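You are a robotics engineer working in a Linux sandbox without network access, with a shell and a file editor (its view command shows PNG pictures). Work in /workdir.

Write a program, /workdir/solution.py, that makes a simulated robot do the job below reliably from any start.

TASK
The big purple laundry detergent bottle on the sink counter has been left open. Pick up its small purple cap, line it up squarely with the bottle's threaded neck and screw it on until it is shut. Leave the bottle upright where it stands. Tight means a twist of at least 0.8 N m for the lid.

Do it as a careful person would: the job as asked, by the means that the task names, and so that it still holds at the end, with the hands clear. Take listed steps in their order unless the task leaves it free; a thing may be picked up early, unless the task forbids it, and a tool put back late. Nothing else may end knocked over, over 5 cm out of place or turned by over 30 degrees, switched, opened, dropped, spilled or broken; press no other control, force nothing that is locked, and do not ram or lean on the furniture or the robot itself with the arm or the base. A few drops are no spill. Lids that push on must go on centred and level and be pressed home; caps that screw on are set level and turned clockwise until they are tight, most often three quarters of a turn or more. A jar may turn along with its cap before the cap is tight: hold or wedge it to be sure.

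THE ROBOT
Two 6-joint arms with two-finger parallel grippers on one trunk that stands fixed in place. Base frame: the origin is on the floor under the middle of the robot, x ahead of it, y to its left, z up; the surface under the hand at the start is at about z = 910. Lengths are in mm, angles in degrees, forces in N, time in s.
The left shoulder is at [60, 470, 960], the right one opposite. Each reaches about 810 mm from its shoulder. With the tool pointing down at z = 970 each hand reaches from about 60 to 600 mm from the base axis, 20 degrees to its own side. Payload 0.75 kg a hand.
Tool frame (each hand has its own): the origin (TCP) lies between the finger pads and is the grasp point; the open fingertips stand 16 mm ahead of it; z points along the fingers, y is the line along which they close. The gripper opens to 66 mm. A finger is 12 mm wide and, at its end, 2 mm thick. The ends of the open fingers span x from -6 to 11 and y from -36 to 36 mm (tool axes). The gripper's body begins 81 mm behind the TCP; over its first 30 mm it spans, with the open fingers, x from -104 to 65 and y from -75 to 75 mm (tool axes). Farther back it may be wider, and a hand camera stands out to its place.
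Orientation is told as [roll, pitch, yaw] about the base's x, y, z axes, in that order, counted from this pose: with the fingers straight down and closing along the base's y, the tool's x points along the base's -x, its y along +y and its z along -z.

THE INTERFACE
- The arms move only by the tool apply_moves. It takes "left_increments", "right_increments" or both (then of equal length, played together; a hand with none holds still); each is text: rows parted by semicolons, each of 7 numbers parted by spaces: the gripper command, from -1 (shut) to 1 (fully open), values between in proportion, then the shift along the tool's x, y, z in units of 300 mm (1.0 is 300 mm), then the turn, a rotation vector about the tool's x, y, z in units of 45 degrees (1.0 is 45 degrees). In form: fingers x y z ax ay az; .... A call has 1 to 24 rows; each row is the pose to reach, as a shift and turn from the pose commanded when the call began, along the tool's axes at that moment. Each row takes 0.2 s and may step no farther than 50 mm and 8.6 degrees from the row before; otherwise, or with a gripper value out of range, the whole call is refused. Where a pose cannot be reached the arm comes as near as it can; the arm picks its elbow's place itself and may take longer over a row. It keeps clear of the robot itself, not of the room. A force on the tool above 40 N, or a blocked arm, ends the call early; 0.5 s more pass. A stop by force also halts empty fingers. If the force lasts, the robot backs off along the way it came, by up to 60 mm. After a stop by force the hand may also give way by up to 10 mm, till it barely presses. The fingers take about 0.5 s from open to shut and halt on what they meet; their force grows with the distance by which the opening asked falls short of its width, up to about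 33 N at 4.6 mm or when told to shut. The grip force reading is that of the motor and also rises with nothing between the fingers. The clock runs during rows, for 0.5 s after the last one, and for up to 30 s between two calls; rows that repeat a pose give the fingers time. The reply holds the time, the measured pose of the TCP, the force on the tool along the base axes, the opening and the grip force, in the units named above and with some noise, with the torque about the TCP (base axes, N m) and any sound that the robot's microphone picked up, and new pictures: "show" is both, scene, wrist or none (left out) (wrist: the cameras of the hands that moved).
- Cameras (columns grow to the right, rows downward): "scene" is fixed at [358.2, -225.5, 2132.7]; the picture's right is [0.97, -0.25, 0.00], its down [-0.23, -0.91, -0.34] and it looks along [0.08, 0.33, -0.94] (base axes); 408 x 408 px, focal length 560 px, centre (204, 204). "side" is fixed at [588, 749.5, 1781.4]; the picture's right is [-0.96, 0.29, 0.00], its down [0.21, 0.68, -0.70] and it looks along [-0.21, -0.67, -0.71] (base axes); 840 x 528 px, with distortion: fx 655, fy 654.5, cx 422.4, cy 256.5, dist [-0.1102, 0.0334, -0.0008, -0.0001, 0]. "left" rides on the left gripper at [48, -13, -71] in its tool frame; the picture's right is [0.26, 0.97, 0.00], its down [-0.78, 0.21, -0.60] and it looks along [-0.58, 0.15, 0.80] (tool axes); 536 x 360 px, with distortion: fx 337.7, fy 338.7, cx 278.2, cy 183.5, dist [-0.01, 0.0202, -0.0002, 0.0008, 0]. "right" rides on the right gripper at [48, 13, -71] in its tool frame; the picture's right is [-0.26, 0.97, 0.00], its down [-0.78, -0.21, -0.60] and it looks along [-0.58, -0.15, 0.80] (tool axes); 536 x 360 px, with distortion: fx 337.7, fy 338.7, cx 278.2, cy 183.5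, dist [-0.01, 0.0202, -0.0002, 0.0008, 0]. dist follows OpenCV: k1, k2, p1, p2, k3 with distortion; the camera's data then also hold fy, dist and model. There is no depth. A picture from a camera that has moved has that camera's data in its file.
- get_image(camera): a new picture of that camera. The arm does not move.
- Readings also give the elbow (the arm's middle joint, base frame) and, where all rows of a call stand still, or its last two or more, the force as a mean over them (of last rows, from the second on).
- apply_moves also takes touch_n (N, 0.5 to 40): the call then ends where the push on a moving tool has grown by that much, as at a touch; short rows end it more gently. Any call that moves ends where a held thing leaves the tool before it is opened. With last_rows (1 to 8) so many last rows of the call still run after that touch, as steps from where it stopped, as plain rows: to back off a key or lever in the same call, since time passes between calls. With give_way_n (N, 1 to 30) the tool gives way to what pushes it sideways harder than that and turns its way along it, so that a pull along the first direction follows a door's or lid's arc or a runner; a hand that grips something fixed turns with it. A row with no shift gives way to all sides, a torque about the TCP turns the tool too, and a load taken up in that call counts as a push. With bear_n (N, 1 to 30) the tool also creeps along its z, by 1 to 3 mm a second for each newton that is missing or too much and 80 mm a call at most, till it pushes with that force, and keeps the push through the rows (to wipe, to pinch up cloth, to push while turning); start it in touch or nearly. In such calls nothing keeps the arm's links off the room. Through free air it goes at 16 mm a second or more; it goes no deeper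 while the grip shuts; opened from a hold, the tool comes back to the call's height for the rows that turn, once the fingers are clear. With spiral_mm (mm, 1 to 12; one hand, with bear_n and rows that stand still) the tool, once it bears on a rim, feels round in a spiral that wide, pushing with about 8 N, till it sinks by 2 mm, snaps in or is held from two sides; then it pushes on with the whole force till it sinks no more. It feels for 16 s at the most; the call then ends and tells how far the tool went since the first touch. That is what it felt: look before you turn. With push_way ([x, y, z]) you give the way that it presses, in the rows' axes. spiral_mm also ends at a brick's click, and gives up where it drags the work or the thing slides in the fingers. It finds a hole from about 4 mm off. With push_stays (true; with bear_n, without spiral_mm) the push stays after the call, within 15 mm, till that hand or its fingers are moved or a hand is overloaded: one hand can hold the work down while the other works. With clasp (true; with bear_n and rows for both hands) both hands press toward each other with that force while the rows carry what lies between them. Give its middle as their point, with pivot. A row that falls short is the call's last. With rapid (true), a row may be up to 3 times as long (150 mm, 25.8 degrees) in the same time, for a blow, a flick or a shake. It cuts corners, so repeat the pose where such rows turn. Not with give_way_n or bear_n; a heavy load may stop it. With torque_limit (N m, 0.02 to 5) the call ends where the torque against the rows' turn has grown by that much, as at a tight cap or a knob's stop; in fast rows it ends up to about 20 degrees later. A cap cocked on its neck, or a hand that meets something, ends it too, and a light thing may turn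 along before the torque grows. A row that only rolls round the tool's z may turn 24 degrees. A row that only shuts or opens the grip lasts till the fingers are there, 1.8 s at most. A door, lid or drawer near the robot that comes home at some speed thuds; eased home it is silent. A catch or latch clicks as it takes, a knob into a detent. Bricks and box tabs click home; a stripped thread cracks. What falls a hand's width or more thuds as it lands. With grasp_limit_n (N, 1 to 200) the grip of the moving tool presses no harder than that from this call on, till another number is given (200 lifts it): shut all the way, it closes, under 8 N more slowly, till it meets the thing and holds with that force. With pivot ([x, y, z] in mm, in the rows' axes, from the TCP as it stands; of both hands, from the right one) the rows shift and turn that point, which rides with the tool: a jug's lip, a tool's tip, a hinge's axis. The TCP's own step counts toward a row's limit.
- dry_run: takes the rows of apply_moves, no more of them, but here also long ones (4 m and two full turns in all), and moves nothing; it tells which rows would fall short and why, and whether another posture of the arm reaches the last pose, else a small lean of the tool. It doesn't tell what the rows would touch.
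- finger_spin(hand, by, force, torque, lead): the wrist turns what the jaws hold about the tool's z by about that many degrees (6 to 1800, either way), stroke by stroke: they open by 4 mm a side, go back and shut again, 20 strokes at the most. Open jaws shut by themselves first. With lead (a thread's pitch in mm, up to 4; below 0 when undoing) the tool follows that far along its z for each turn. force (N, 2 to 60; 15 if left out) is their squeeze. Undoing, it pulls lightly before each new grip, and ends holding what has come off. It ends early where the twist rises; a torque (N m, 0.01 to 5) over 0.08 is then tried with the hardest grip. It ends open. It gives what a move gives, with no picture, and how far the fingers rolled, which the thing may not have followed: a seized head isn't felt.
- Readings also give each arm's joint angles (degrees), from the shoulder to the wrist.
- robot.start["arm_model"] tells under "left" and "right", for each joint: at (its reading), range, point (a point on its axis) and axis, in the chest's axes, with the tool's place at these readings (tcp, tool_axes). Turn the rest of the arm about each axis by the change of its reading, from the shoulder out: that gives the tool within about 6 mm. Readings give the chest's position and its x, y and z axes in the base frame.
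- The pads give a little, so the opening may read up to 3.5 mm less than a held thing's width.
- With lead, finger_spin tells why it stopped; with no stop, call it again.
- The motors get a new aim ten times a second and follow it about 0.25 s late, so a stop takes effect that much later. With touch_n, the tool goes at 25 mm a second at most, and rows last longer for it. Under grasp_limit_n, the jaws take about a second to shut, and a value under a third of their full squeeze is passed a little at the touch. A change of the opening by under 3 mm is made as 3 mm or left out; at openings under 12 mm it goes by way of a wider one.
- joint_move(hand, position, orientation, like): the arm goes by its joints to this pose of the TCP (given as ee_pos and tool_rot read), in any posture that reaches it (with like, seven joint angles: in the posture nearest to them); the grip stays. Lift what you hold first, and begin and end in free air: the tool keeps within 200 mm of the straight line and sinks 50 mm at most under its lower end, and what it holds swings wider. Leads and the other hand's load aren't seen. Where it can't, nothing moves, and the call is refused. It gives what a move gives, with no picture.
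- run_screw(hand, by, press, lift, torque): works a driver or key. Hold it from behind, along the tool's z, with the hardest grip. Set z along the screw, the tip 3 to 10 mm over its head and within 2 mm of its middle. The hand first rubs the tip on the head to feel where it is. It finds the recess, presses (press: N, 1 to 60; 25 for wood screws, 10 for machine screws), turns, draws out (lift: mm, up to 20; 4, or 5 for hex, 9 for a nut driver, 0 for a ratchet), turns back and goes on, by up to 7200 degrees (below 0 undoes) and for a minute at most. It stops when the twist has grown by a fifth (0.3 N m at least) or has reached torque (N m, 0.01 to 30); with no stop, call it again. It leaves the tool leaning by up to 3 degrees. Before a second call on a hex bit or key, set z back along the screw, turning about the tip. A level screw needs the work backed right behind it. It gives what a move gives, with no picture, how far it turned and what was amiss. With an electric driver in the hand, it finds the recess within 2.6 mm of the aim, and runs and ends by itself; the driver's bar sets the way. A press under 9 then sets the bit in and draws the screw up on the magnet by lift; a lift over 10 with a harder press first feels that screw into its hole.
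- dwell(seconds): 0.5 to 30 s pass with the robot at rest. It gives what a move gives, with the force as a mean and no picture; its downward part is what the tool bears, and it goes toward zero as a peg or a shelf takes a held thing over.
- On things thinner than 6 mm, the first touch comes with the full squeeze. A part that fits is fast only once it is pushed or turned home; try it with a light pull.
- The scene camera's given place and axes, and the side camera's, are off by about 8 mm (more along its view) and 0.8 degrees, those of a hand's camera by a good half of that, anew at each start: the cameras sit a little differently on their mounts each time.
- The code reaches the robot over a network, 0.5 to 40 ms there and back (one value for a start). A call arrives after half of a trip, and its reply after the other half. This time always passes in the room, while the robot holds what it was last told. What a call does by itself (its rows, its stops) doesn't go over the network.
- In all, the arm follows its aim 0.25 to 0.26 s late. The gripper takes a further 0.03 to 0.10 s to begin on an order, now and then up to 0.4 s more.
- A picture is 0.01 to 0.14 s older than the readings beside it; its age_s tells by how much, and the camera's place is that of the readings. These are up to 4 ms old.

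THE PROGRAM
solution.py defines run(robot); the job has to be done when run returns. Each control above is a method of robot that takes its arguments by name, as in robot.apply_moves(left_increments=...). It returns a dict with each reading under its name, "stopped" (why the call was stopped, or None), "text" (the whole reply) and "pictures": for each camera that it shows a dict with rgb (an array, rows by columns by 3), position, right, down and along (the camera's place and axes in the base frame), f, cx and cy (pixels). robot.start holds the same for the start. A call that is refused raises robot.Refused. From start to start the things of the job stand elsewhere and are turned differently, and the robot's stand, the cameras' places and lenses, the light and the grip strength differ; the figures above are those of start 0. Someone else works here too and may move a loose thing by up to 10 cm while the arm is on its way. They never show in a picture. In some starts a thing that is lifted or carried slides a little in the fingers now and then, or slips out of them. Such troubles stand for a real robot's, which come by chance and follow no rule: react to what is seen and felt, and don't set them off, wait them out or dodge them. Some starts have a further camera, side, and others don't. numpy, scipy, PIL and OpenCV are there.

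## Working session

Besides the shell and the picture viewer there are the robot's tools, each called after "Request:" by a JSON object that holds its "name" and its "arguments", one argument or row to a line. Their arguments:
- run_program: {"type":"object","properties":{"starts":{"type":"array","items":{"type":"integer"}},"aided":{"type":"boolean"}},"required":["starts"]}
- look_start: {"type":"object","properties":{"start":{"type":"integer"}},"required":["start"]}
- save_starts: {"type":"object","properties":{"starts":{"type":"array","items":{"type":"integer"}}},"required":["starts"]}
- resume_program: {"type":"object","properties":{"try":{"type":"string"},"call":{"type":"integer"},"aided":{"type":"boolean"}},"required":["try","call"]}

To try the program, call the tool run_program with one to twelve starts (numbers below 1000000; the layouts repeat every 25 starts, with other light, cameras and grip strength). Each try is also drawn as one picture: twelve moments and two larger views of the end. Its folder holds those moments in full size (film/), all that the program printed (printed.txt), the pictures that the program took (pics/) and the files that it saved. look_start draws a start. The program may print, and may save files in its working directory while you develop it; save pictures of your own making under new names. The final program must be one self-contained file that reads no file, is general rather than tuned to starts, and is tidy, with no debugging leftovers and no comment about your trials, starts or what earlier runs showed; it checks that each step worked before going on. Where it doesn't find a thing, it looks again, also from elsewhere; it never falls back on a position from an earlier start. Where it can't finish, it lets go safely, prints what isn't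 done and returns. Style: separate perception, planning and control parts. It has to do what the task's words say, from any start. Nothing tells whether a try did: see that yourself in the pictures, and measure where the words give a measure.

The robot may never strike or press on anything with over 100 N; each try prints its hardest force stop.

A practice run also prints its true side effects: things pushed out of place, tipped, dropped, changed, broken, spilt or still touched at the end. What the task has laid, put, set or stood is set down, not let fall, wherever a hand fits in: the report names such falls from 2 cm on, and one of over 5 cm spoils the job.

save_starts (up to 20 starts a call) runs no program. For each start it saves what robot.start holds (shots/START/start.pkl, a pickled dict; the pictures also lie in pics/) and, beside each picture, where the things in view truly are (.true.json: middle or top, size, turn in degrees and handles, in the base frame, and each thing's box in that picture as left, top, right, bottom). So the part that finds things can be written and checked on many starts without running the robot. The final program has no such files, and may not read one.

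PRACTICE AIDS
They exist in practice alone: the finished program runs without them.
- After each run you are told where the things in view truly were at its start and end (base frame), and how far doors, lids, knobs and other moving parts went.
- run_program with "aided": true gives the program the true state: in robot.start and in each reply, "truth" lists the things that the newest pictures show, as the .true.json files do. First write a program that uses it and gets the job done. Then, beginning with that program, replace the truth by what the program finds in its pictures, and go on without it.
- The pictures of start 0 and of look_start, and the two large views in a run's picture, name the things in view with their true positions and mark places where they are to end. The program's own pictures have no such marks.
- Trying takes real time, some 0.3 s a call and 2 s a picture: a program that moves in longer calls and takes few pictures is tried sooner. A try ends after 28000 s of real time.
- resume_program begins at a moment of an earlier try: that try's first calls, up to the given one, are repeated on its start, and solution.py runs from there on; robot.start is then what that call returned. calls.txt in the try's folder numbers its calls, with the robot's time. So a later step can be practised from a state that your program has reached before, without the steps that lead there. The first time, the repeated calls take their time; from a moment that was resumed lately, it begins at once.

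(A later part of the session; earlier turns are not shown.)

```bash
cd /workdir; cat dev/src/1_head.py dev/src/3_planning.py dev/src/4_arm.py
```

```text
"""Screw the purple cap onto the open detergent bottle.

The right hand picks the cap up and passes it to the left hand, which sets it on the neck and turns it
stroke by stroke. The bottle slides easily, so for the tight twist the right hand holds it by its handle;
afterwards the bottle is put back as it stood. Lengths are in mm, angles in degrees.
"""
from dataclasses import dataclass, field
from itertools import cycle

import cv2
import numpy as np
from scipy.ndimage import map_coordinates
from scipy.spatial.transform import Rotation

COUNTER = 910.0
CAP_RADIUS, CAP_HEIGHT = 29.0, 40.0
NECK_RADIUS = 25.9
# Heights over the bottle's foot: the rim that shows, the top of the thread, the top of the seated cap.
RIM_HEIGHT, THREAD_TOP, SEATED_TOP = 252.0, 283.0, 289.0
SEAT_DEPTH = THREAD_TOP + CAP_HEIGHT - SEATED_TOP
BOTTLE_RADIUS, HANDLE_OFFSET, HANDLE_HEIGHT, HANDLE_RADIUS = 83.0, 66.5, 165.0, 11.0
# Outlines of round things as (depth under the top, radius).
CAP_RINGS = ((0.0, 27.0), (1.5, 28.6), (CAP_HEIGHT, 28.7))
SEATED_RINGS = CAP_RINGS[:2] + ((30.0, 28.6),)
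NECK_RINGS = ((0.0, NECK_RADIUS), (7.0, NECK_RADIUS))
# Oval sections of the body as (height, middle, half length, half width, cut); x runs toward the handle.
BODY_SECTIONS = ((252, 0, 26, 26, 26), (244, 0, 26, 26, 26), (232, -1, 32, 30, 31), (224, -5, 40, 32, 32),
                 (212, -5, 57, 36, 24), (197, 0, 78, 43, 22), (187, 0, 82, 46, 22), (122, 0, 82, 46, 22),
                 (114, 0, 82, 46, 78), (102, 0, 82.5, 46, 83), (0, 0, 82.5, 46, 83))
HANDLE_LINE = ((28, 213), (52, 208), (64, 198), (HANDLE_OFFSET, 187), (HANDLE_OFFSET, 117))


# ---------------------------------------------------------------------------------------------- geometry

UP = np.array([0.0, 0.0, 1.0])
LEVEL = np.array([1.0, 1.0, 0.0])
FINGERS_DOWN = np.diag([-1.0, 1.0, -1.0])


def norm(v):
    return np.linalg.norm(v, axis=-1)


def unit(v):
    return v / norm(v)[..., None]


def wrap(angle):
    return (angle + 180) % 360 - 180


def turn(vector):
    """Rotation matrix of a rotation vector."""
    return Rotation.from_rotvec(vector, degrees=True).as_matrix()


def turn_vector(matrix):
    return Rotation.from_matrix(matrix).as_rotvec(degrees=True)


def direction(heading):
    return np.array([np.cos(np.radians(heading)), np.sin(np.radians(heading)), 0.0])


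def heading_of(v):
    return np.degrees(np.arctan2(v[1], v[0]))


def slant(heading, dip):
    """Tool axes with level jaws, the fingers along heading and dip degrees below the horizon."""
    return turn(UP * heading) @ turn([0.0, dip - 90.0, 0.0]) @ FINGERS_DOWN


def tilt_onto(a, b):
    """The least turn that takes the unit vector a to b."""
    normal = np.cross(a, b)
    return turn(np.degrees(np.arctan2(norm(normal), a @ b)) * normal / max(norm(normal), 1e-9))


def circle(centre, axis, radius, count=72):
    a = unit(np.cross(axis, [1.0, 0.0, 0.0] if abs(axis[0]) < 0.9 else [0.0, 1.0, 0.0]))
    t = np.linspace(0, 2 * np.pi, count, endpoint=False)[:, None]
    return centre + radius * (np.cos(t) * a + np.sin(t) * np.cross(axis, a))


@dataclass
class Cylinder:
    """A round thing: the middle of its top, its axis, and the share of its outline that was seen."""
    top: np.ndarray
    axis: np.ndarray = field(default_factory=UP.copy)
    seen: float = 0.0

    @property
    def mouth(self):
        """The middle of a cap's open end."""
        return self.top - CAP_HEIGHT * self.axis


@dataclass
class Bottle:
    """The middle of the bottle's foot, the heading of its handle, and how well its shape was matched."""
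    foot: np.ndarray
    yaw: float = 0.0
    match: float = 0.0

    @property
    def handle(self):
        return self.foot + HANDLE_OFFSET * direction(self.yaw) + HANDLE_HEIGHT * UP


# ---------------------------------------------------------------------------------------------- planning

SETTING_DIP = 45.0


class Linkage:
    """Kinematics of one arm. A planar arm keeps its forearm unrolled, so its hand heads away from the shoulder."""
    ELBOW, ROLL, LEAST_BEND = 2, 3, 21.0

    def __init__(self, start, hand, planar):
        model, chest = start["arm_model"][hand], np.array(start["chest position"])
        self.joints = [i for i, axis in enumerate(model["axis"]) if np.any(axis)]
        self.planar = planar
        self.zero = np.array(model["at"])[self.joints]
        self.points = np.array(model["point"])[self.joints] + chest
        self.axes = unit(np.array(model["axis"])[self.joints])
        self.tcp = np.array(model["tcp"]) + chest
        self.tool = Rotation.from_matrix(np.transpose(model["tool_axes"])).as_matrix()
        self.shoulder = self.points[1]
        self.hand = norm(self.tcp - self.points[4])
        length = norm(self.points[2] - self.points[1]) + norm(self.points[4] - self.points[2])
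        self.reach = length * np.cos(np.radians(self.LEAST_BEND / 2))

    def forward(self, angles):
        """The tool's position and axes, and their rates per degree of each joint."""
        rotation, shift, axes, points = np.eye(3), np.zeros(3), [], []
        for axis, point, step in zip(self.axes, self.points, turn(self.axes * (angles - self.zero)[:, None])):
            axes.append(rotation @ axis)
            points.append(rotation @ point + shift)
            rotation, shift = rotation @ step, shift + rotation @ (point - step @ point)
        position = rotation @ self.tcp + shift
        rates = np.c_[np.radians(np.cross(axes, position - np.array(points))), axes].T
        return position, rotation @ self.tool, rates

    def inverse(self, position, axes, seed, offsets=0.0, exact=False):
        """Joint readings near the seed that give this pose when the joints are off by offsets."""
        angles = np.array(seed, float)
        for _ in range(30):
            p, r, rates = self.forward(angles + offsets)
            miss = np.r_[position - p, turn_vector(axes @ r.T)]
            if self.planar and not exact:
                angles[self.ROLL], rates[:, self.ROLL], rates[5], miss[5] = 0, 0, 0, 0
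            step = np.linalg.solve(rates.T @ rates + 0.01 * np.eye(6), rates.T @ miss)
            if not exact and angles[self.ELBOW] + step[self.ELBOW] < self.LEAST_BEND:
                bend = self.LEAST_BEND - angles[self.ELBOW]
                miss, rates[:, self.ELBOW] = miss - bend * rates[:, self.ELBOW], 0
                rates[3:], miss[3:] = 10 * rates[3:], 10 * miss[3:]
                step = np.linalg.solve(rates.T @ rates + 0.01 * np.eye(6), rates.T @ miss)
                step[self.ELBOW] = bend
            angles += step / max(1, abs(step).max() / 10)
            if abs(step).max() < 0.005:
                break
        return angles

    def heading(self, point):
        return heading_of(point - self.shoulder)

    def distance(self, point):
        return norm((point - self.shoulder) * LEVEL)

    def slack(self, position, axes):
        """How far the wrist is from the end of its reach."""
        return self.reach - norm(position - self.hand * axes[:, 2] - self.shoulder)

    def facing(self, point, dip, back=0.0):
        """The pose that heads from the shoulder to the point and stays back short of it."""
        return point - back * direction(self.heading(point)), slant(self.heading(point), dip)


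def rest_pose(links, swing=0.0):
    """Over the counter's front, clear of everything and facing the wall."""
    position = links.shoulder * [0, 0.85, 0] + [400.0, 0.0, COUNTER + 320]
    return position, slant(links.heading(position) + swing, 35)


def watch_pose(links, foot):
    """From here the right hand's camera has the whole bottle between and under the fingers."""
    aside = 30 * direction(links.heading(foot) + 90)
    return links.facing(foot + aside + UP * 215, 44, 260)


def waiting_pose(links, foot):
    """Facing the bottle from above its height, out of the other hand's way."""
    return links.facing(foot + UP * (THREAD_TOP + 70), 30, min(200, links.distance(foot) - 350))


def picking_dip(links, top):
    """The steepest that the hand can come down on the cap, which leaves the most room for the other hand."""
    return next((dip for dip in range(56, 30, -1) if links.slack(*links.facing(top, dip)) > 12), 30)


def peering_pose(links, camera, held, axes, neck, distance):
    """The pose, tilted like axes, from which the camera sees the neck at that distance past the held cap.

    The camera is a view placed in the tool frame. The neck is best seen just under the cap; when that
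    has slid down in the fingers, there is more room in the picture farther to the left.
    """
    cap = cv2.convexHull(camera.project(ring_points(held.top, held.axis, CAP_RINGS)).astype(np.float32))
    edge = (circle(held.mouth, held.axis, CAP_RADIUS) - camera.origin) @ axes.T
    heading, slope = heading_of(edge.mean(0)), (edge[:, 2] / norm(edge * LEVEL)).min() - 0.085
    places = [axes @ camera.origin + distance * (direction(heading + aside) + (slope + rise) * UP)
              for aside in range(0, 31, 3) for rise in np.arange(0, 0.2, 0.02)]

    def cost(place):
        corners = camera.project(ring_points(place, UP, NECK_RINGS) @ axes)
        outline = outline_of(corners, NECK_RINGS, 30)[0] @ corners
        room = min(camera.margin(outline).min(), *(-cv2.pointPolygonTest(cap, pixel, True) for pixel in outline))
        return 0.05 * norm(place - places[0]) - min(room, 14)

    ahead = min(places, key=cost)
    swing = turn(-UP * np.degrees(np.arcsin(ahead @ direction(links.heading(neck) + 90) / links.distance(neck))))
    return neck - swing @ ahead, swing @ axes


def bare_spot(links, foot, clutter, near):
    """A place on the counter, close to near, on which the hand can come down past the bottle and the clutter."""
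    def cost(spot):
        position, axes = links.facing(spot + 30 * UP, SETTING_DIP)
        lacking = (170 - abs((foot - spot) @ axes[:, 1]), 25 - links.slack(position, axes),
                   70 - norm((clutter - spot) * LEVEL).min(initial=70))
        return norm(spot - near) + 10 * np.clip(lacking, 0, None).sum()

    grid = np.stack(np.meshgrid(*[np.arange(-180.0, 181, 15)] * 2, [0.0]), -1).reshape(-1, 3)
    return min(near * LEVEL + COUNTER * UP + grid, key=cost)


def screwing_dip(links, foot):
    """The farther the bottle, the flatter the hand has to lie."""
    return np.interp(links.distance(foot), [500, 670], [28, 15])


def widest_swing(links, position, dip):
    """How far the hand can swing to either side about the cap."""
    heading = links.heading(position)
    return next((s for s in range(35, 15, -1) if links.slack(position, slant(heading + s, dip)) > 8), 15)


def holding_dip(links, handle):
    """Hand and forearm nearly in line are stiffest against a sideways push."""
    return np.interp(links.distance(handle), [620, 760], [10, 0])


def turning_shift(holder, turner, foot, clutter, farthest=45):
    """The short shift after which the bottle turns freely and its handle comes within the holding arm's reach.

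    The clutter is given relative to the foot. A shift along the turning hand's fingers tends to tip the bottle.
    """
    clear = BOTTLE_RADIUS + 13
    clutter = clutter[norm(clutter * LEVEL) < clear + farthest] * LEVEL
    shifts = np.stack(np.meshgrid(*[np.arange(-farthest, farthest + 1, 3.0)] * 2, [0.0]), -1).reshape(-1, 3)
    shifts = shifts[norm(shifts) <= farthest]
    touched = np.clip(clear - norm(clutter - shifts[:, None]), 0, None).sum(1)
    beyond = np.clip(holder.distance(foot + shifts) - HANDLE_OFFSET - 760, 0, None)
    lengthwise = abs(shifts @ direction(turner.heading(foot)))
    return shifts[np.argmin(np.sqrt(touched) + 0.2 * beyond ** 2 + 0.1 * norm(shifts) + 0.05 * lengthwise)]


def handle_angle(links, bottle):
    """How far the bottle has to turn clockwise for its handle to face the arm."""
    return wrap(bottle.yaw - links.heading(bottle.foot) - 180)


# ----------------------------------------------------------------------------------------------- control

class Trouble(Exception):
    """A step did not work."""


class Arm:
    """One arm, driven by its joints; its camera and the cap that it holds are kept in the tool frame.

    The joints truly stand a little off their readings; these offsets are learnt from the room's straight edges
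    in the hand's pictures. They also stick short of their command; that lag is learnt for either way.
    """
    DEAD_BAND = np.array([0.04, 0.05, 0.07, 0.2, 0.12, 0.2])

    def __init__(self, robot, readings, hand, planar=False):
        self.robot, self.readings, self.hand = robot, readings, hand
        self.links = Linkage(robot.start, hand, planar)
        self.camera = View(robot.start["pictures"][hand])
        position, axes = self.read_pose()
        self.camera.origin, self.camera.axes = (self.camera.origin - position) @ axes, self.camera.axes @ axes
        self.white = np.ones(3)
        self.offsets, self.doubt = np.zeros(9), np.diag([1.5] * 6 + [0.5] * 3) ** 2
        self.lag = np.array([[-0.1, -1.8, -0.7, -0.3, -0.6, -0.2], [0.1, 0.45, 0.4, 0.3, 0.2, 0.2]])
        self.rising = np.ones(6, int)
        self.grip, self.held = 1.0, Cylinder(np.zeros(3))
        self.goal = self.aim = self.angles()

    def reading(self, name):
        return np.array(self.readings[f"{self.hand}_{name}"], float)

    def read_pose(self):
        axes = Rotation.from_euler("xyz", self.reading("tool_rot"), degrees=True).as_matrix() @ FINGERS_DOWN
        return self.reading("ee_pos"), axes

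    def angles(self):
        """The joint angles, refined by the finer reading of the tool's pose."""
        return self.links.inverse(*self.read_pose(), self.reading("joint angles")[self.links.joints], exact=True)

    def pose(self, angles=None):
        """Where the tool truly is, or would be at these joint readings."""
        position, axes, _ = self.links.forward((self.angles() if angles is None else angles) + self.offsets[:6])
        return position, axes @ turn(self.offsets[6:])

    def gap(self):
        return float(self.reading("finger_gap"))

    def grips(self, radius):
        return self.grip < 0 and 2 * radius - 8 < self.gap() < 2 * radius + 5

    def holds_cap(self):
        return self.grips(CAP_RADIUS)

    def note_cap(self, cap):
        """Remember how the cap sits in the hand."""
        position, axes = self.pose()
        self.held = Cylinder(axes.T @ (cap.top - position), axes.T @ cap.axis)

    def cap(self):
        """Where the cap in the hand is now."""
        position, axes = self.pose()
        return Cylinder(position + axes @ self.held.top, axes @ self.held.axis)

    def level_dip(self):
        """The dip of the hand at which the cap in it is level."""
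        return np.degrees(np.arctan2(-self.held.axis[2], -self.held.axis[0]))

    def sync(self):
        """Make the present pose the commanded one."""
        self.goal = self.aim = self.angles()
        try:
            self.readings.update(self.robot.joint_move(hand=self.hand, position=self.reading("ee_pos").tolist(),
                                                       orientation=self.reading("tool_rot").tolist()))
        except self.robot.Refused:
            pass

    def command(self, aims, **options):
        """Send joint commands as rows; tells whether they all ran."""
        rows = []
        for a, b in zip([self.aim, *aims], aims):
            (p, r, _), (q, s, _) = self.links.forward(a), self.links.forward(b)
            count = 1 + int(max(norm(q - p) / 40, norm(turn_vector(s @ r.T)) / 7))
            rows += [a + (b - a) * k / count for k in range(1, count + 1)]
        for first in range(0, len(rows), 24):
            origin, axes, _ = self.links.forward(self.aim)
            part = rows[first:first + 24]
            numbers = [[self.grip, *((p - origin) @ axes / 300), *(turn_vector(axes.T @ r) / 45)]
                       for p, r, _ in map(self.links.forward, part)]
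            text = "; ".join(" ".join(f"{v:.5f}" for v in row) for row in numbers)
            reply = self.robot.apply_moves(**{self.hand + "_increments": text}, **options)
            self.readings.update(reply)
            self.aim = part[-1]
            if reply["stopped"]:
                self.goal = self.aim = self.angles()
                return False
            if "out of reach" in reply["text"]:
                self.sync()
                return False
        return True

    def _lag_scale(self, angles):
        """The shoulder sticks the more, the farther out the wrist is."""
        position, axes, _ = self.links.forward(angles)
        return np.array([1, self.links.distance(position - self.links.hand * axes[:, 2]) / 450, 1, 1, 1, 1])

    def drive(self, path, loaded=False, hold=2):
        """Run through joint readings. Unless the hand is loaded, learn the lags from where the joints stop."""
        last = self.goal if loaded else self.angles()
        aims, asked, each = [], np.zeros(6, bool), np.arange(6)
        for angles in path:
            moved = abs(angles - last) > self.DEAD_BAND
            self.rising = np.where(moved, angles > last, self.rising)
            last, asked = np.where(moved, angles, last), asked | moved
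            aims.append(np.where(asked, angles + self.lag[self.rising, each] * self._lag_scale(angles), self.aim))
        self.goal = path[-1]
        if not self.command(aims + aims[-1:] * hold):
            return False
        if not loaded:
            lag = np.clip((self.aim - self.angles()) / self._lag_scale(self.goal), -3.5, 3.5)
            self.lag[self.rising, each] += 0.5 * asked * (lag - self.lag[self.rising, each])
        return True

    def follow(self, poses, **options):
        path = [self.goal]
        for position, axes in poses:
            path.append(self.links.inverse(position, axes @ turn(self.offsets[6:]).T, path[-1], self.offsets[:6]))
        return self.drive(path[1:], **options)

    def move(self, position, axes=None, step=22.0, **options):
        """Go in a straight line, by step a row."""
        start, start_axes = self.pose(self.goal)
        change = np.zeros(3) if axes is None else turn_vector(axes @ start_axes.T)
        count = 1 + int(max(norm(position - start) / step, norm(change) / 5))
        return self.follow([(start + (position - start) * s, turn(change * s) @ start_axes)
                            for s in np.arange(1, count + 1) / count], **options)

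    def go(self, position, axes=None, step=22.0, within=1.5):
        """Move through free air and close in on the pose; its height may be twice as far off as the rest."""
        for _ in range(3):
            if self.move(position, axes, step):
                break
        for _ in range(5):
            if norm((self.pose(self.goal)[0] - self.pose()[0]) * [1, 1, 0.5]) < within:
                break
            self.drive([self.goal])
        if norm(position - self.pose()[0]) > 2 * within + 15:
            raise Trouble(f"the {self.hand} hand did not get to its place")

    def relax(self):
        """Stop pushing: ask for the pose that the hand is in."""
        self.goal = self.angles()
        self.command([self.goal + self.lag.mean(0) * self._lag_scale(self.goal)] * 2)

    def set_grip(self, grip):
        self.grip = grip
        for _ in range(2):
            if self.command([self.aim]):
                break

    def _picture(self):
        self.command([self.aim], show="wrist")
        return View(self.readings["pictures"][self.hand], self.white)

    def _place(self, view):
        position, axes = self.pose()
        view.origin, view.axes = position + axes @ self.camera.origin, self.camera.axes @ axes.T
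        return view

    def _learn(self, view):
        """Refine the joint offsets by the room's edges, which tell the heading least well."""
        correction, noise = level_correction(view)
        _, axes, rates = self.links.forward(self.angles() + self.offsets[:6])
        rates = np.c_[rates[3:], axes]
        self.doubt = self.doubt + np.eye(9) * 0.05 ** 2
        inverse = np.linalg.inv(rates @ self.doubt @ rates.T + 2 * noise + np.diag([0.1, 0.1, 0.5]) ** 2)
        if np.trace(noise) < 1 and correction @ inverse @ correction < 25:
            gain = self.doubt @ rates.T @ inverse
            self.offsets, self.doubt = self.offsets + gain @ correction, self.doubt - gain @ rates @ self.doubt

    def look(self, learn=True):
        """A picture from the hand's camera. Without learning, places measured before keep their meaning."""
        view = self._place(self._picture())
        if learn:
            self._learn(view)
        return self._place(view)

    def calibrate(self):
        """Find how the camera sits on the hand and its colour cast; tells whether the fingers showed."""
        view = self._picture()
        origin, axes, seen = fit_mount(view, self.camera.origin, self.camera.axes, self.gap())
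        if seen > 0.6:
            self.camera.origin, self.camera.axes, self.white = origin, axes, white_of(view)
        return seen > 0.6
```

```bash
cd /workdir; cat dev/src/2_perception.py
```

```text
# -------------------------------------------------------------------------------------------- perception

class View:
    """A picture with its lens, placed at origin; the rows of axes are right, down and along."""

    def __init__(self, picture, white=(1.0, 1.0, 1.0)):
        self.rgb = picture["rgb"]
        self.lens = np.array([[picture["f"], 0, picture["cx"]],
                              [0, picture.get("fy", picture["f"]), picture["cy"]], [0, 0, 1.0]])
        self.dist = np.array(picture.get("dist", np.zeros(5)), float)
        self.origin = np.array(picture["position"], float)
        self.axes = Rotation.from_matrix([picture["right"], picture["down"], picture["along"]]).as_matrix()
        r, g, b = cv2.GaussianBlur((self.rgb / white).astype(np.float32), (0, 0), 0.8).transpose(2, 0, 1)
        self.bright = np.maximum(np.maximum(r, g), b)
        self.foreign = g - 0.5 * b + 0.25 * r
        self.warmth = (np.minimum(r, 1.5 * g) - b - 2 * np.maximum(g - r, 0)) / (r + b + 1)
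        self.purple = (b - g > 0.2 * b + 4) & (r - g > 0.06 * b) & (b > 0.85 * r)
        self.overhead = self.origin[2] > COUNTER + 600
        white = (self.warmth < 0.08) & (self.bright > np.median(self.bright))
        self.hiding = ((self.bright < 70) | (white & self.overhead)) & ~self.purple

    def project(self, points):
        c = (np.asarray(points) - self.origin) @ self.axes.T
        n = c[..., :2] / np.maximum(c[..., 2:], 1.0)
        x, y = n[..., 0], n[..., 1]
        k1, k2, p1, p2, k3 = self.dist
        s = np.minimum(x * x + y * y, 1.5)
        radial = 1 + s * (k1 + s * (k2 + s * k3))
        u = x * radial + 2 * p1 * x * y + p2 * (s + 2 * x * x)
        v = y * radial + p1 * (s + 2 * y * y) + 2 * p2 * x * y
        return np.stack([u, v], -1) * np.diag(self.lens)[:2] + self.lens[:2, 2]

    def rays(self, pixels):
        n = cv2.undistortPoints(np.asarray(pixels, float).reshape(-1, 1, 2), self.lens, self.dist)[:, 0]
        return unit(np.c_[n, np.ones(len(n))] @ self.axes)

    def margin(self, pixels):
        """How far the pixels lie within the picture."""
        return np.minimum(pixels, np.array(self.rgb.shape[1::-1]) - 1 - pixels).min(-1)

    def inside(self, pixels, margin=3):
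        return self.margin(pixels) >= margin


def white_of(view):
    """The colour cast of a picture that shows mostly the white wall."""
    colour = np.median(view.rgb[view.bright >= np.percentile(view.bright, 75)], 0) + 1
    return np.clip(colour / colour[1], 0.85, 1.15)


def sample(image, pixels):
    return map_coordinates(image.astype(np.float32, copy=False), [pixels[..., 1], pixels[..., 0]],
                           order=1, mode="nearest")


def opened(mask, size):
    return cv2.morphologyEx(mask.astype(np.uint8), cv2.MORPH_OPEN, np.ones((size, size)))


def find_edges(image, pixels, normals, reach):
    """Place and height of the steepest rise of the image along each normal."""
    steps = np.arange(-reach - 1, reach + 1.01, 0.5)
    values = sample(image, pixels[:, None] + steps[:, None] * normals[:, None])
    rise, steps = values[:, 4:] - values[:, :-4], steps[2:-2]
    peak = rise.max(1, keepdims=True)
    near = abs(steps - steps[rise.argmax(1)][:, None]) <= 3
    weight = np.clip(rise - 0.6 * peak, 0, None) * near + 1e-9
    return pixels + normals * ((weight * steps).sum(1) / weight.sum(1))[:, None], peak[:, 0]


def robust_step(jacobian, residual, scale, offset, spread):
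    """Gauss-Newton step with soft outlier weights and a prior of the given spread."""
    weight = 1 / (1 + (residual / scale) ** 2) ** 2
    prior = 1 / np.asarray(spread, float) ** 2
    hessian = jacobian.T @ (jacobian * weight[:, None]) + np.diag(prior)
    return -np.linalg.solve(hessian, jacobian.T @ (weight * residual) + prior * offset), hessian


def finger_outline(side, gap):
    """Points on the edges of one fingertip (tool frame), and a point a little further along each edge."""
    y = side * gap / 2
    low, high = np.array([7.0, y, 16.4]), np.array([-2.55, y, 16.35])
    edges = [(low, high, np.linspace(0.3, 0.7, 8)),
             (low + [0.6, side, 0], np.array([13.6, y + side * 14.4, -14.0]), np.linspace(0.1, 0.8, 12)),
             (high, np.array([-7.5, y, -14.0]), np.linspace(0.1, 0.8, 12))]
    return [np.vstack([a + (t[:, None] + d) * (b - a) for a, b, t in edges]) for d in (0.0, 0.01)]


def fit_mount(view, origin, axes, gap):
    """True place and axes of a hand camera in the tool frame, from the outlines of the open fingers."""
    outlines = [finger_outline(side, gap) for side in (-1, 1)]
    points, ahead = (np.vstack(part) for part in zip(*outlines))
    middles = np.c_[np.full(len(points), 3.0), np.sign(points[:, 1]) * gap / 2, np.zeros(len(points))]

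    def edges_at(x):
        view.origin, view.axes = origin + x[:3], axes @ turn(x[3:]).T
        pixels = view.project(points)
        normals = unit(view.project(ahead) - pixels)[:, ::-1] * [1, -1]
        return pixels, normals * np.sign(((pixels - view.project(middles)) * normals).sum(1))[:, None]

    soft = np.minimum(cv2.GaussianBlur(view.bright, (0, 0), 2), 130)
    normals = edges_at(np.zeros(6))[1]
    shifts = np.mgrid[-14:15:1.5, -12:13:1.5, -14:15:1.5].reshape(3, -1).T
    pixels = view.project(points - shifts[:, None])
    contrast = (sample(soft, pixels + 4 * normals) - sample(soft, pixels - 4 * normals)).mean(1)
    x = np.r_[shifts[contrast.argmax()], 0.0, 0.0, 0.0]
    for reach in (8, 8, 6, 4, 4, 3, 3):
        pixels, normals = edges_at(x)
        found, rise = find_edges(view.bright, pixels, normals, reach)
        residual = ((pixels - found) * normals).sum(1)
        jacobian = np.array([((edges_at(x + d)[0] - pixels) * normals).sum(1) / 0.01 for d in np.eye(6) * 0.01]).T
        use = (rise > 10) & view.inside(found)
        x = x + robust_step(jacobian[use], residual[use], reach / 2, x, [4] * 3 + [0.15] * 3)[0]
    edges_at(x)
    return view.origin, view.axes, np.mean(use & (abs(residual) < 1.5))


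def level_correction(view, spread=3.0):
    """Turn that brings the room's straight edges in the picture onto the base axes, and its covariance."""
    found = cv2.createLineSegmentDetector().detect(cv2.cvtColor(view.rgb, cv2.COLOR_RGB2GRAY))[0]
    ends = np.zeros((0, 2, 2)) if found is None else found.reshape(-1, 2, 2)
    near = cv2.dilate((view.purple | (cv2.medianBlur(view.rgb.max(2), 9) < 60)).astype(np.uint8), np.ones((7, 7)))
    length = norm(ends[:, 0] - ends[:, 1])
    keep = (length > 14) & (sample(near, ends.mean(1)) < 0.5)
    if keep.sum() < 4:
        return np.zeros(3), np.eye(3) * spread ** 2
    a, b, length = view.rays(ends[keep, 0]), view.rays(ends[keep, 1]), length[keep]
    planes, middles, rows = unit(np.cross(a, b)), unit(a + b), np.arange(len(a))
    trust = np.sqrt(np.minimum(length, 60) ** 1.5 / 300) / 0.5
    x = np.zeros(3)
    for scale in (6, 4, 3, 2, 1.5, 1, 1, 0.8, 0.8, 0.8):
        normals = planes @ turn(x).T
        lever = np.sqrt(np.clip(1 - (middles @ turn(x).T) ** 2, 0.05, 1))
        axis = abs(normals / lever).argmin(1)
        gain = trust / lever[rows, axis]
        step, hessian = robust_step(np.cross(normals, np.eye(3)[axis]) * gain[:, None],
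                                    np.degrees(normals[rows, axis]) * gain, scale * trust, x, [spread] * 3)
        x = x + step
    return x, np.linalg.inv(hessian)


def ring_points(top, axis, rings):
    return np.vstack([circle(top - depth * axis, axis, radius) for depth, radius in rings])


def outline_of(corners, rings, count=120):
    """Weights that turn a round thing's projected corners into even points on its outline, and the normals.

    The lower edge belongs to the outline only for the loose cap. The neck's short sides get extra points.
    """
    a = cv2.convexHull(corners.astype(np.float32), returnPoints=False)[:, 0]
    b = np.roll(a, -1)
    if rings is not CAP_RINGS:
        keep = np.minimum(a, b) < len(corners) - len(corners) // len(rings)
        a, b = a[keep], b[keep]
    length = norm(corners[b] - corners[a])
    if rings is NECK_RINGS:
        length = length * np.where(np.maximum(a, b) >= len(corners) // 2, 4, 1)
    along = np.linspace(0, length.sum(), count + 2)[1:-1]
    edge = np.searchsorted(np.cumsum(length), along)
    share = (np.cumsum(length)[edge] - along) / length[edge]
    weights = np.zeros((count, len(corners)))
    weights[np.arange(count), a[edge]], weights[np.arange(count), b[edge]] = share, 1 - share
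    normals = unit(corners[b[edge]] - corners[a[edge]])[:, ::-1] * [1, -1]
    outward = np.sign(((weights @ corners - corners.mean(0)) * normals).sum(1))
    return weights, normals * outward[:, None]


def search_cylinder(view, guess, rings, span):
    """The place within span of the guess where the outline best parts purple from the rest."""
    corners = view.project(ring_points(guess.top, guess.axis, rings))
    weights, normals = outline_of(corners, rings, 60)
    middle, distance = view.project(guess.top), norm(guess.top - view.origin)
    per_mm = view.lens[0, 0] / distance
    steps = np.arange(-span, span + 0.1, 1.5) * per_mm
    shifts = np.stack(np.meshgrid(steps, steps), -1).reshape(-1, 2)
    band = max(1.5, 1.8 * per_mm) * normals
    best = -np.inf, guess.top
    for farther in np.linspace(-1, 1, 7) * min(span, 0.25 * distance):
        pixels = middle + (weights @ corners - middle) * distance / (distance + farther) + shifts[:, None]
        contrast = (sample(view.purple, pixels - band) - sample(view.purple, pixels + band)) * view.inside(pixels)
        score = contrast.mean(1) - 0.05 * np.hypot(norm(shifts) / per_mm, farther) / span
        if score.max() > best[0]:
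            best = score.max(), view.origin + (distance + farther) * view.rays(middle + shifts[score.argmax()])[0]
    return Cylinder(best[1], guess.axis)


def fit_cylinder(view, guess, rings, tilt_spread=0.01, spread=20.0):
    """Fit a purple round thing's outline to the picture's edges, from a close guess."""
    def corners_at(x):
        return view.project(ring_points(guess.top + x[:3], unit(guess.axis + np.r_[np.radians(x[3:]), 0]), rings))

    x = np.zeros(5)
    per_mm = view.lens[0, 0] / norm(guess.top - view.origin)
    for reach in np.geomspace(max(3 * per_mm, 3), 3, 6).tolist() + [3, 3]:
        weights, normals = outline_of(corners_at(x), rings)
        pixels = weights @ corners_at(x)
        found, rise = find_edges(view.foreign, pixels, normals, reach)
        within = np.max([sample(view.purple, found - depth * normals) for depth in (3, 2 * per_mm, 4 * per_mm)], 0)
        use = view.inside(found, 4) & (rise > 12) & (within > 0.5) & (sample(view.purple, found + 4 * normals) < 0.5)
        if use.sum() < 10:
            return Cylinder(guess.top, guess.axis)
        residual = ((pixels - found) * normals).sum(1)[use]
        jacobian = np.array([((weights @ corners_at(x + d) - pixels) * normals).sum(1)[use] / 0.01
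                             for d in np.eye(5) * 0.01]).T
        x = x + robust_step(jacobian, residual, reach / 2, x, [spread] * 3 + [tilt_spread] * 2)[0]
    return Cylinder(guess.top + x[:3], unit(guess.axis + np.r_[np.radians(x[3:]), 0]),
                    np.sum(abs(residual) < 1.5) / len(pixels))


def locate_cylinder(view, guess, rings, span, tilt_spread=0.01):
    if (guess.top - view.origin) @ view.axes[2] < 40:
        return Cylinder(guess.top, guess.axis)
    return fit_cylinder(view, search_cylinder(view, guess, rings, span), rings, tilt_spread)


def bottle_parts():
    """The bottle as convex clouds of points; the last one is the seated cap."""
    t = np.linspace(0, 2 * np.pi, 24, endpoint=False)
    body = [np.c_[np.minimum(middle + length * np.cos(t), cut), width * np.sin(t), np.full(24, height)]
            for height, middle, length, width, cut in BODY_SECTIONS]
    ball = np.vstack([circle(np.zeros(3), axis, HANDLE_RADIUS, 8) for axis in np.eye(3)])
    handle = [ball + [x, 0, z] for x, z in HANDLE_LINE]
    cap = [circle(UP * (SEATED_TOP - depth), UP, CAP_RADIUS, 24) for depth in (0, CAP_HEIGHT)]
    return np.array([np.vstack(pair) for chain in (body, handle, cap) for pair in zip(chain, chain[1:])])


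BOTTLE_PARTS = bottle_parts()


def silhouette(view, foot, yaw, capped=False):
    parts = (BOTTLE_PARTS if capped else BOTTLE_PARTS[:-1]) @ turn(UP * yaw).T + foot
    mask = np.zeros(view.purple.shape, np.uint8)
    for pixels in np.round(np.clip(view.project(parts), -2000, 2000) * 8).astype(np.int32):
        cv2.fillConvexPoly(mask, cv2.convexHull(pixels), 1, cv2.LINE_8, 3)
    return mask


def climb(score, x, steps):
    """Walk uphill by the given steps, either way; gives the score and the place."""
    best, better = score(x), True
    while better:
        better = False
        for step in np.vstack([steps, -steps]):
            value = score(x + step)
            if value > best:
                best, x, better = value, x + step, True
    return best, x


def fit_bottle(views, foot, yaws, capped=False):
    """The yaw whose silhouette best covers the purple in all views, and the place seen in the first.

    Each view may see the bottle at a place of its own. What the dark arms hide, or from above
    a white cupboard, counts for nothing.
    """
    scores, feet = np.zeros((len(views), len(yaws))), np.zeros((len(views), len(yaws), 3))
    for k, view in enumerate(views):
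        weight = np.where(view.purple, 1.0, np.where(view.hiding, 0.0, -0.6)).astype(np.float32)
        ahead = heading_of(foot - view.origin)
        steps = np.array([direction(ahead + 90), 2 * direction(ahead), UP])
        steps = steps[:2] if view.overhead else steps
        area, x = max(1, silhouette(view, foot, 0.0, capped).sum()), foot
        for i, yaw in enumerate(yaws):
            for size in (8, 4, 2, 1) if i == 0 else (2, 1):
                scores[k, i], x = climb(lambda p: weight[silhouette(view, p, yaw, capped) > 0].sum() / area,
                                        x, size * steps)
            feet[k, i] = x
    best = scores.sum(0).argmax()
    covered = silhouette(views[0], feet[0, best], yaws[best], capped) > 0
    match = (covered & views[0].purple).sum() / max(1, (covered & ~views[0].hiding).sum())
    return Bottle(feet[0, best], wrap(yaws[best]), match)


def purple_patches(view, mask, height):
    """Area and place of each patch of the mask if it lay at that height, the largest first."""
    stats, middles = cv2.connectedComponentsWithStats(opened(mask, 3))[2:]
    patches = []
    for area, middle in zip(stats[1:, cv2.CC_STAT_AREA], middles[1:]):
        ray = view.rays(middle)[0]
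        if ray[2] < -0.1:
            distance = (height - view.origin[2]) / ray[2]
            patches.append((area * (distance / view.lens[0, 0]) ** 2, view.origin + distance * ray))
    return sorted(patches, key=lambda patch: -patch[0])


def find_bottle(view):
    """The open bottle anywhere in the picture, or None."""
    patches = purple_patches(view, view.purple, COUNTER + 150)
    if not patches or patches[0][0] < 4000:
        return None
    bottle = fit_bottle([view], patches[0][1] - 150 * UP, np.arange(0, 360, 15))
    return bottle if bottle.match > 0.4 else None


def find_cap(view, bottle, guesses=()):
    """The cap standing on the counter, anywhere in the picture or near one of the guesses, or None."""
    taken = cv2.dilate(silhouette(view, bottle.foot, bottle.yaw), np.ones((5, 5))) > 0
    places = [place + UP * CAP_HEIGHT / 2 for mask in (view.purple, view.purple & ~taken)
              for area, place in purple_patches(view, mask, COUNTER + CAP_HEIGHT / 2) if 900 < area < 7000]
    best = Cylinder(np.zeros(3))
    for place in [*guesses, *places[:6]]:
        cap = locate_cylinder(view, Cylinder(place), CAP_RINGS, 25)
        if cap.seen > best.seen:
            best = cap
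        if best.seen > 0.7:
            break
    if best.seen < 0.35:
        return None
    sight = best.top - view.origin
    if norm(sight) > 400:
        best.top = view.origin + sight * (COUNTER + CAP_HEIGHT - view.origin[2]) / sight[2]
    return best


def clutter_around(view, bottle):
    """Points on the counter round the bottle where something other than bare wood lies.

    Such things are taken to be convex where the bottle or a white wall cupboard hides them.
    """
    points = bottle.foot + np.stack(np.meshgrid(*[np.arange(-240.0, 241, 5)] * 2, [0.0]), -1)[:, :, 0]
    pixels = view.project(points)
    taken = cv2.dilate(silhouette(view, bottle.foot, bottle.yaw) | view.purple, np.ones((9, 9)))
    hidden = (sample(taken, pixels) > 0) | ~view.inside(pixels)
    if hidden.all():
        return np.zeros((0, 3))
    warmth, bright = sample(view.warmth, pixels), sample(view.bright, pixels)
    bare = warmth >= 0.6 * np.percentile(warmth[~hidden], 75)
    white = ~bare & (bright > 0.95 * np.median(bright[bare]))
    hidden |= cv2.dilate(opened(white, 7), np.ones((7, 7))) > 0
    clutter = opened(~bare & ~hidden, 3)
    for contour in cv2.findContours(clutter, cv2.RETR_EXTERNAL, cv2.CHAIN_APPROX_SIMPLE)[0]:
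        clutter |= cv2.fillConvexPoly(np.zeros_like(clutter), cv2.convexHull(contour), 1) & hidden
    return points[clutter > 0]
```

```bash
cd /workdir; cat dev/exp_high.py; echo ------; cat dev/spy.py; echo -----; cat dev/sum.sh dev/seq.sh dev/show.sh; echo ----; cat dev/ed.py; echo ---; cat dev/tol.py
```

```text
import sys,os,numpy as np
sys.path.insert(0,'/workdir/dev')
import spy,sol
from sol import *
def f(R):
    j=Job(R);hook=Job.hook_tip
    j.insist(j.survey,2) and j.insist(j.prepare,2) and j.insist(j.put_cap_on,9)
    at=Job.at_cap
    for depth,dip,back,neg in ((24,15,6,1),(15,21,6,0),(12,25,5,1),(10,27,-4,0)):
        if not j.seated: break
        L=j.left;h=L.links.heading(j.cap.top);old=j.dip
        j.TURN_DEPTH=depth;j.dip=next(d for d in range(dip,10,-1) if L.links.slack(j.cap.top-depth*UP-back*direction(h),slant(h,d))>0)
        print('! FAULT high grip',depth,j.dip,neg)
        Job.at_cap=lambda s,hh,b=0.:at(s,hh,b or back);j.take_cap(h);Job.at_cap=at
        j.seated=False;j.start_afresh();j.TURN_DEPTH=16.;j.dip=old;j.tries_in_grip=0 if back>0 else 3
        Job.hook_tip=(lambda s,t:-12) if neg else hook
        L.links.planar=True;L.go(*waiting_pose(L.links,j.bottle.foot),within=10)
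        if back<0: j.tries_in_grip=4
        j.insist(j.put_cap_on,9)
    print('! seated',j.seated);j.insist(j.let_go,2);R.get_image(camera='scene')
run=spy.spy(f)
------
"""dev-only: run dev/sol.py with logging"""
import sys,pickle,time,traceback,functools,numpy as np
sys.path.insert(0,'/workdir/dev')
import sol,lib,cv2
np.set_printoptions(precision=1,suppress=True,linewidth=220)
class Rec:
    def __init__(s,robot,base=0): s.r=robot;s.start=robot.start;s.Refused=robot.Refused;s.log=[s.slim(robot.start)];s.last={};s.base=base;s.T=lib.things(robot.start)
    def slim(s,r):
        r=dict(r)
        if r.get('pictures'): r['pictures']={k:{**p,'rgb':cv2.imencode('.jpg',p['rgb'][:,:,::-1],[1,96])[1]} for k,p in r['pictures'].items()}
        return r
    @property
    def n(s): return s.base+len(s.log)-1
    def __getattr__(s,n):
        if n.startswith('__'): raise AttributeError(n)
        def f(**kw):
            r=getattr(s.r,n)(**kw);s.log.append({**s.slim(r),'call':(n,kw)})
            for h in [h for h in('left','right') if h+'_increments' in kw or kw.get('hand')==h]:
                R=lib.rpy2R(r[h+'_tool_rot']);o=' '.join(f'{k}={v}' for k,v in kw.items() if 'incre' not in k and k not in('hand','position','orientation'))
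                print('#%d t%.0f %s n%d p%s ypr%s F%s T%s g%.1f/%.0f q%s %s'%(s.n,r['t'],h[0],kw.get(h+'_increments','').count(';')+1,r[h+'_ee_pos'],lib.ypr(R),np.round(r[h+'_force']).astype(int),r[h+'_torque'],r[h+'_finger_gap'],r[h+'_grip_force'],np.round(r[h+'_joint angles']).astype(int)[[0,1,3,4,5,6]],o))
            if r.get('stopped'): print('!',s.n,'STOP',r['stopped'][:200])
            ex=[l for l in r['text'].split('\n') if l and not l.startswith(('t:','left_','right_','chest','left joints','right joints','taken','stopped in')) and 'stops so far' not in l]
            if ex and n!='get_image' and not(n=='joint_move' and s.n<12): print('!',s.n,'TXT',' | '.join(ex)[:300])
            if r.get('pictures') and 'truth' in r:
                s.T={**s.T,**lib.things(r)};s.log[-1]['T']=s.T
                cur={k:(t['centre'],t['yaw'],t['tilt']) for k,t in s.T.items()}
                if cur!=s.last: print('T',s.n,' '.join(f'{k[:3]} {[int(a) for a in v[0]]} y{v[1]:.0f} t{v[2]}' for k,v in sorted(cur.items())),'rel %.0f'%sol.wrap(cur['lid'][1]-cur['laundry detergent'][1]) if len(cur)==2 else '')
                s.last=cur
            return r
        return f
def patch(R):
    def wrapf(owner,name,fmt):
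        fn=getattr(owner,name)
        @functools.wraps(fn)
        def g(*a,**k):
            out=fn(*a,**k);t=fmt(out,*a,**k)
            if t: print(t)
            return out
        setattr(owner,name,g)
    def keep(kind,view,**k):
        R.fits.append(dict(kind=kind,n=getattr(view,'n',None),cam=getattr(view,'cam',None),origin=view.origin,axes=view.axes,white=view.white,T=R.T,**k))
    R.fits=[]
    init=sol.View.__init__
    def vinit(s,p,white=(1.,1.,1.)):
        init(s,p,white);s.white=white;s.n=R.n;s.cam=next(iter(R.log[-1].get('pictures') or {None:0}))
    sol.View.__init__=vinit
    names={sol.CAP_RINGS:'cap',sol.SEATED_RINGS:'seated',sol.NECK_RINGS:'neck'}
    def cyl(o,view,g,rings,*a,**k):
        keep(names[rings],view,guess=g.top,top=o.top,axis=o.axis,seen=o.seen)
        t=R.T.get('laundry detergent' if names[rings]=='neck' else 'lid');e=''
        if t: e='err%s'%(o.top-np.r_[t['centre'][:2],1162 if names[rings]=='neck' else t['centre'][2]+20])
        return f'v {view.n} {view.cam} {names[rings]} {o.top} moved{o.top-g.top} tilt{o.axis[:2]*57.3} seen {o.seen:.2f} {e}'
    wrapf(sol,'fit_cylinder',cyl)
    def bot(o,views,foot,yaws,*a,**k):
        for v in views: keep('bottle',v,foot=o.foot,yaw=o.yaw,capped=(a[0] if a else k.get('capped',False)),nyaw=len(yaws))
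        t=R.T.get('laundry detergent');e=''
        if t: e='err%s %.0f'%(o.foot-np.r_[t['centre'][:2],910],sol.wrap(o.yaw-t['yaw']))
        return f'v {views[0].n} bottle {o.foot} yaw {o.yaw:.0f} match {o.match:.2f} {e}'
    wrapf(sol,'fit_bottle',bot)
    wrapf(sol,'fit_mount',lambda o,v,p,*a:f'v mount {o[0]-p} seen {o[2]:.2f} white {100*sol.white_of(v)}')
    wrapf(sol,'level_correction',lambda o,*a:f'l {R.n} corr {o[0]} sd {np.sqrt(np.trace(o[1])):.2f}')
    wrapf(sol,'turning_shift',lambda o,l,l2,f,c:f'v shift {o} clutter {len(c)}')
    wrapf(sol.Arm,'go',lambda o,s,p,*a,**k:f'g {R.n} {s.hand[0]} miss {s.pose()[0]-p} lag {s.lag[0]}{s.lag[1]}')
    def step(name):
        fn=getattr(sol.Job,name)
        def g(s,*a,**k):
            print(f'== {R.n} {name}',*[np.round(x,1) for x in a if not isinstance(x,sol.Arm) and (np.ndim(x)==0 or len(x)==3 and name!='hard_stroke')])
            if name in TOP: R.states[R.n,name]=state(s)
            o=fn(s,*a,**k)
            if name=='slip_on': print('=> sunk %.1f held'%s.sunk(a[0]),s.left.held.top,s.left.held.axis*57.3)
            if name in('hard_stroke','slip_on'): print('=>',R.n,name,np.round(np.array(o,float),2).tolist())
            return o
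        setattr(sol.Job,name,g)
    R.states={}
    for n in TOP+['stroke','find_neck','line_up','slip_on','hard_stroke']:
        if hasattr(sol.Job,n): step(n)
TOP='survey prepare pick_cap pass_cap part_hands set_cap_down seat_cap present_handle hold_handle tighten leave_handle put_back withdraw'.split()
def state(j):
    return pickle.dumps(({k:v for k,v in j.__dict__.items() if k not in('robot','left','right','sidesteps') and not callable(v)},[{k:v for k,v in a.__dict__.items() if k not in('robot','readings')} for a in(j.left,j.right)]))
def restore(R,run,call):
    d=pickle.load(open(f'/workdir/runs/{run}/spy.pkl','rb'));job,arms=pickle.loads([v for (n,_),v in d['states'].items() if n==call][0])
    now=R.start;first=load(run)[0];R.start=first;j=sol.Job(R);j.__dict__.update(job)
    for a,x in zip((j.left,j.right),arms):a.__dict__.update(x)
    last=[r for r in d['log'][:call-d['base']+1] if 'left_ee_pos' in r][-1]
    j.left.readings.update({k:v for k,v in {**last,**now}.items() if k!='pictures'});R.log[0]['first']=d['log'][0].get('first',d['log'][0])
    return j
def unpack(r):
    return {**r,'pictures':{k:{**p,'rgb':cv2.imdecode(p['rgb'],1)[:,:,::-1].copy()} for k,p in r['pictures'].items()}} if r.get('pictures') else r
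def load(run):
    l=pickle.load(open(f'/workdir/runs/{run}/spy.pkl','rb'))['log'];return [unpack(l[0].get('first',l[0]))]
def spy(fn,base=0):
    def run(robot):
        so=sys.stdout;sys.stdout=open('out.txt','w');R=Rec(robot,base);patch(R);t0=time.time()
        try: fn(R)
        except Exception as e: traceback.print_exc(file=sys.stdout);print('EXC',repr(e),'at',R.n,file=so)
        print('== end',R.n,'real %.0fs'%(time.time()-t0))
        sys.stdout.flush();sys.stdout=so;pickle.dump(dict(log=R.log,fits=R.fits,states=R.states,base=base),open('spy.pkl','wb'))
    return run
-----
for d in $(ls -d runs/$1_start* | sort -V); do echo "${d#runs/}: $(grep -E '^=>|^!.*STOP|Trouble|Error|Not done|^== end' $d/out.txt | cut -c1-${2:-110} | sed 's/  */ /g' | tr '\n' ';') $(grep '^T ' $d/out.txt | tail -1)"; done
for d in $(ls -d runs/$1_start* | sort -V); do echo "${d#*start}: $(grep -E '^=> .*slip_on|^! |Trouble|Error|^== [0-9]+ (set_cap|pick_cap)' $d/out.txt | sed -E 's/=> ([0-9]+) slip_on 1.0/OK\1/; s/=> ([0-9]+) slip_on 0.0/no\1/; s/! FAULT high grip/|HIGH/; s/Trouble: the //; s/cap did not go over the neck.//; s/STOP.*\((left|right) hand\).*limit.*stop\)/STOP \1/; s/; the commanded.*//; s/== //; s/ is not to be seen/ unseen/' | cut -c1-60 | grep . | uniq -c | sed -E 's/^ +1 //; s/^ +//' | tr '\n' ';')"; done
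show () 
{ 
    awk -v a=$2 -v b=$3 '{n=$2; if($1 ~ /^#/) n=substr($1,2); if($1=="==" || $1=="!" || $1=="T" || $1=="v" || $1 ~ /^#/) {if(n+0>0) cur=n+0} if(cur>=a && cur<=b) print}' runs/$1/out.txt | grep -v '^l \|^g ' | sed -E 's/ T\[[^]]*\]//; s/ show=wrist//' | cut -c1-${4:-150}
}
----
def sub(f,a,b):
    p='/workdir/dev/src/'+f;s=open(p).read();assert s.count(a)==1,(f,a,s.count(a));open(p,'w').write(s.replace(a,b))
def cut(f,a,b,new):
    p='/workdir/dev/src/'+f;s=open(p).read();assert s.count(a)==1,(a,s.count(a));i=s.index(a);j=s.index(b,i+1) if b else len(s);open(p,'w').write(s[:i]+new+s[j:])
---
import sys,re,glob,pickle,numpy as np
sys.path.insert(0,'/workdir/dev');import sol
rows=[]
for run in sys.argv[1:]:
  for dn in sorted(glob.glob(f'/workdir/runs/{run}_start*'),key=lambda s:int(s.split('start')[-1])):
    d=pickle.load(open(dn+'/spy.pkl','rb'));txt=open(dn+'/out.txt').read()
    for m in re.finditer(r'== (\d+) slip_on(?:(?!\n== ).)*?=> sunk (\S+) held \[\s*(\S+)[^\n]*\n=> (\d+) slip_on (\d)',txt,re.S):
        a,sunk,hx,b,ok=int(m[1]),float(m[2]),float(m[3]),int(m[4]),int(m[5]);F=d['fits'];neck=[f for f in F if f['kind']=='neck' and f['n']<=a][-1]
        c=[f for f in F if f['kind']=='cap' and a<f['n']<b and f['cam']=='left'][-1]
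        B=np.r_[c['T']['laundry detergent']['centre'][:2],1162];h=sol.heading_of(B-[60,470,0]);M=np.array([sol.direction(h),sol.direction(h+90),sol.UP])
        mouth=M@(np.array(c['T']['lid']['centre'])-20*c['axis']-B-31*sol.UP);own=M@(c['top']-40*c['axis']-neck['top']-31*sol.UP)
        L=d['log'];p0=np.array(L[c['n']]['left_ee_pos']);steps=[M@(np.array(L[k]['left_ee_pos'])-p0) for k in range(c['n']+1,min(b,c['n']+3)+1) if 'left_ee_pos' in L[k]]
        rows.append((run,dn.split('start')[-1],a,ok,mouth,own,57.3*(M@c['axis'])[:2],sunk,hx,steps,np.hypot(*(B[:2]-[60,470]))))
pickle.dump(rows,open('/workdir/dev/tol.pkl','wb'))
np.set_printoptions(precision=1,suppress=True,linewidth=200)
for r in rows:
    if not r[3]: print(r[0],r[1],r[2],'true',r[4],'err',(r[4]-r[5]),'tip',r[6],'sunk',r[7],'hx',r[8],'steps',*[s for s in r[9][:2]])
for sg in(1,-1):
  for lo,hi in((0,1),(1,2),(2,3),(3,9)):
    k=[r[3] for r in rows if lo<=abs(r[4][1]+r[9][0][1])<hi and r[6][0]*sg>7];print(sg,'aside',lo,hi,sum(k),'/',len(k),end='; ')
  print()
e=np.array([r[4]-r[5] for r in rows]);print('err mean',e.mean(0),'sd',e.std(0))
```

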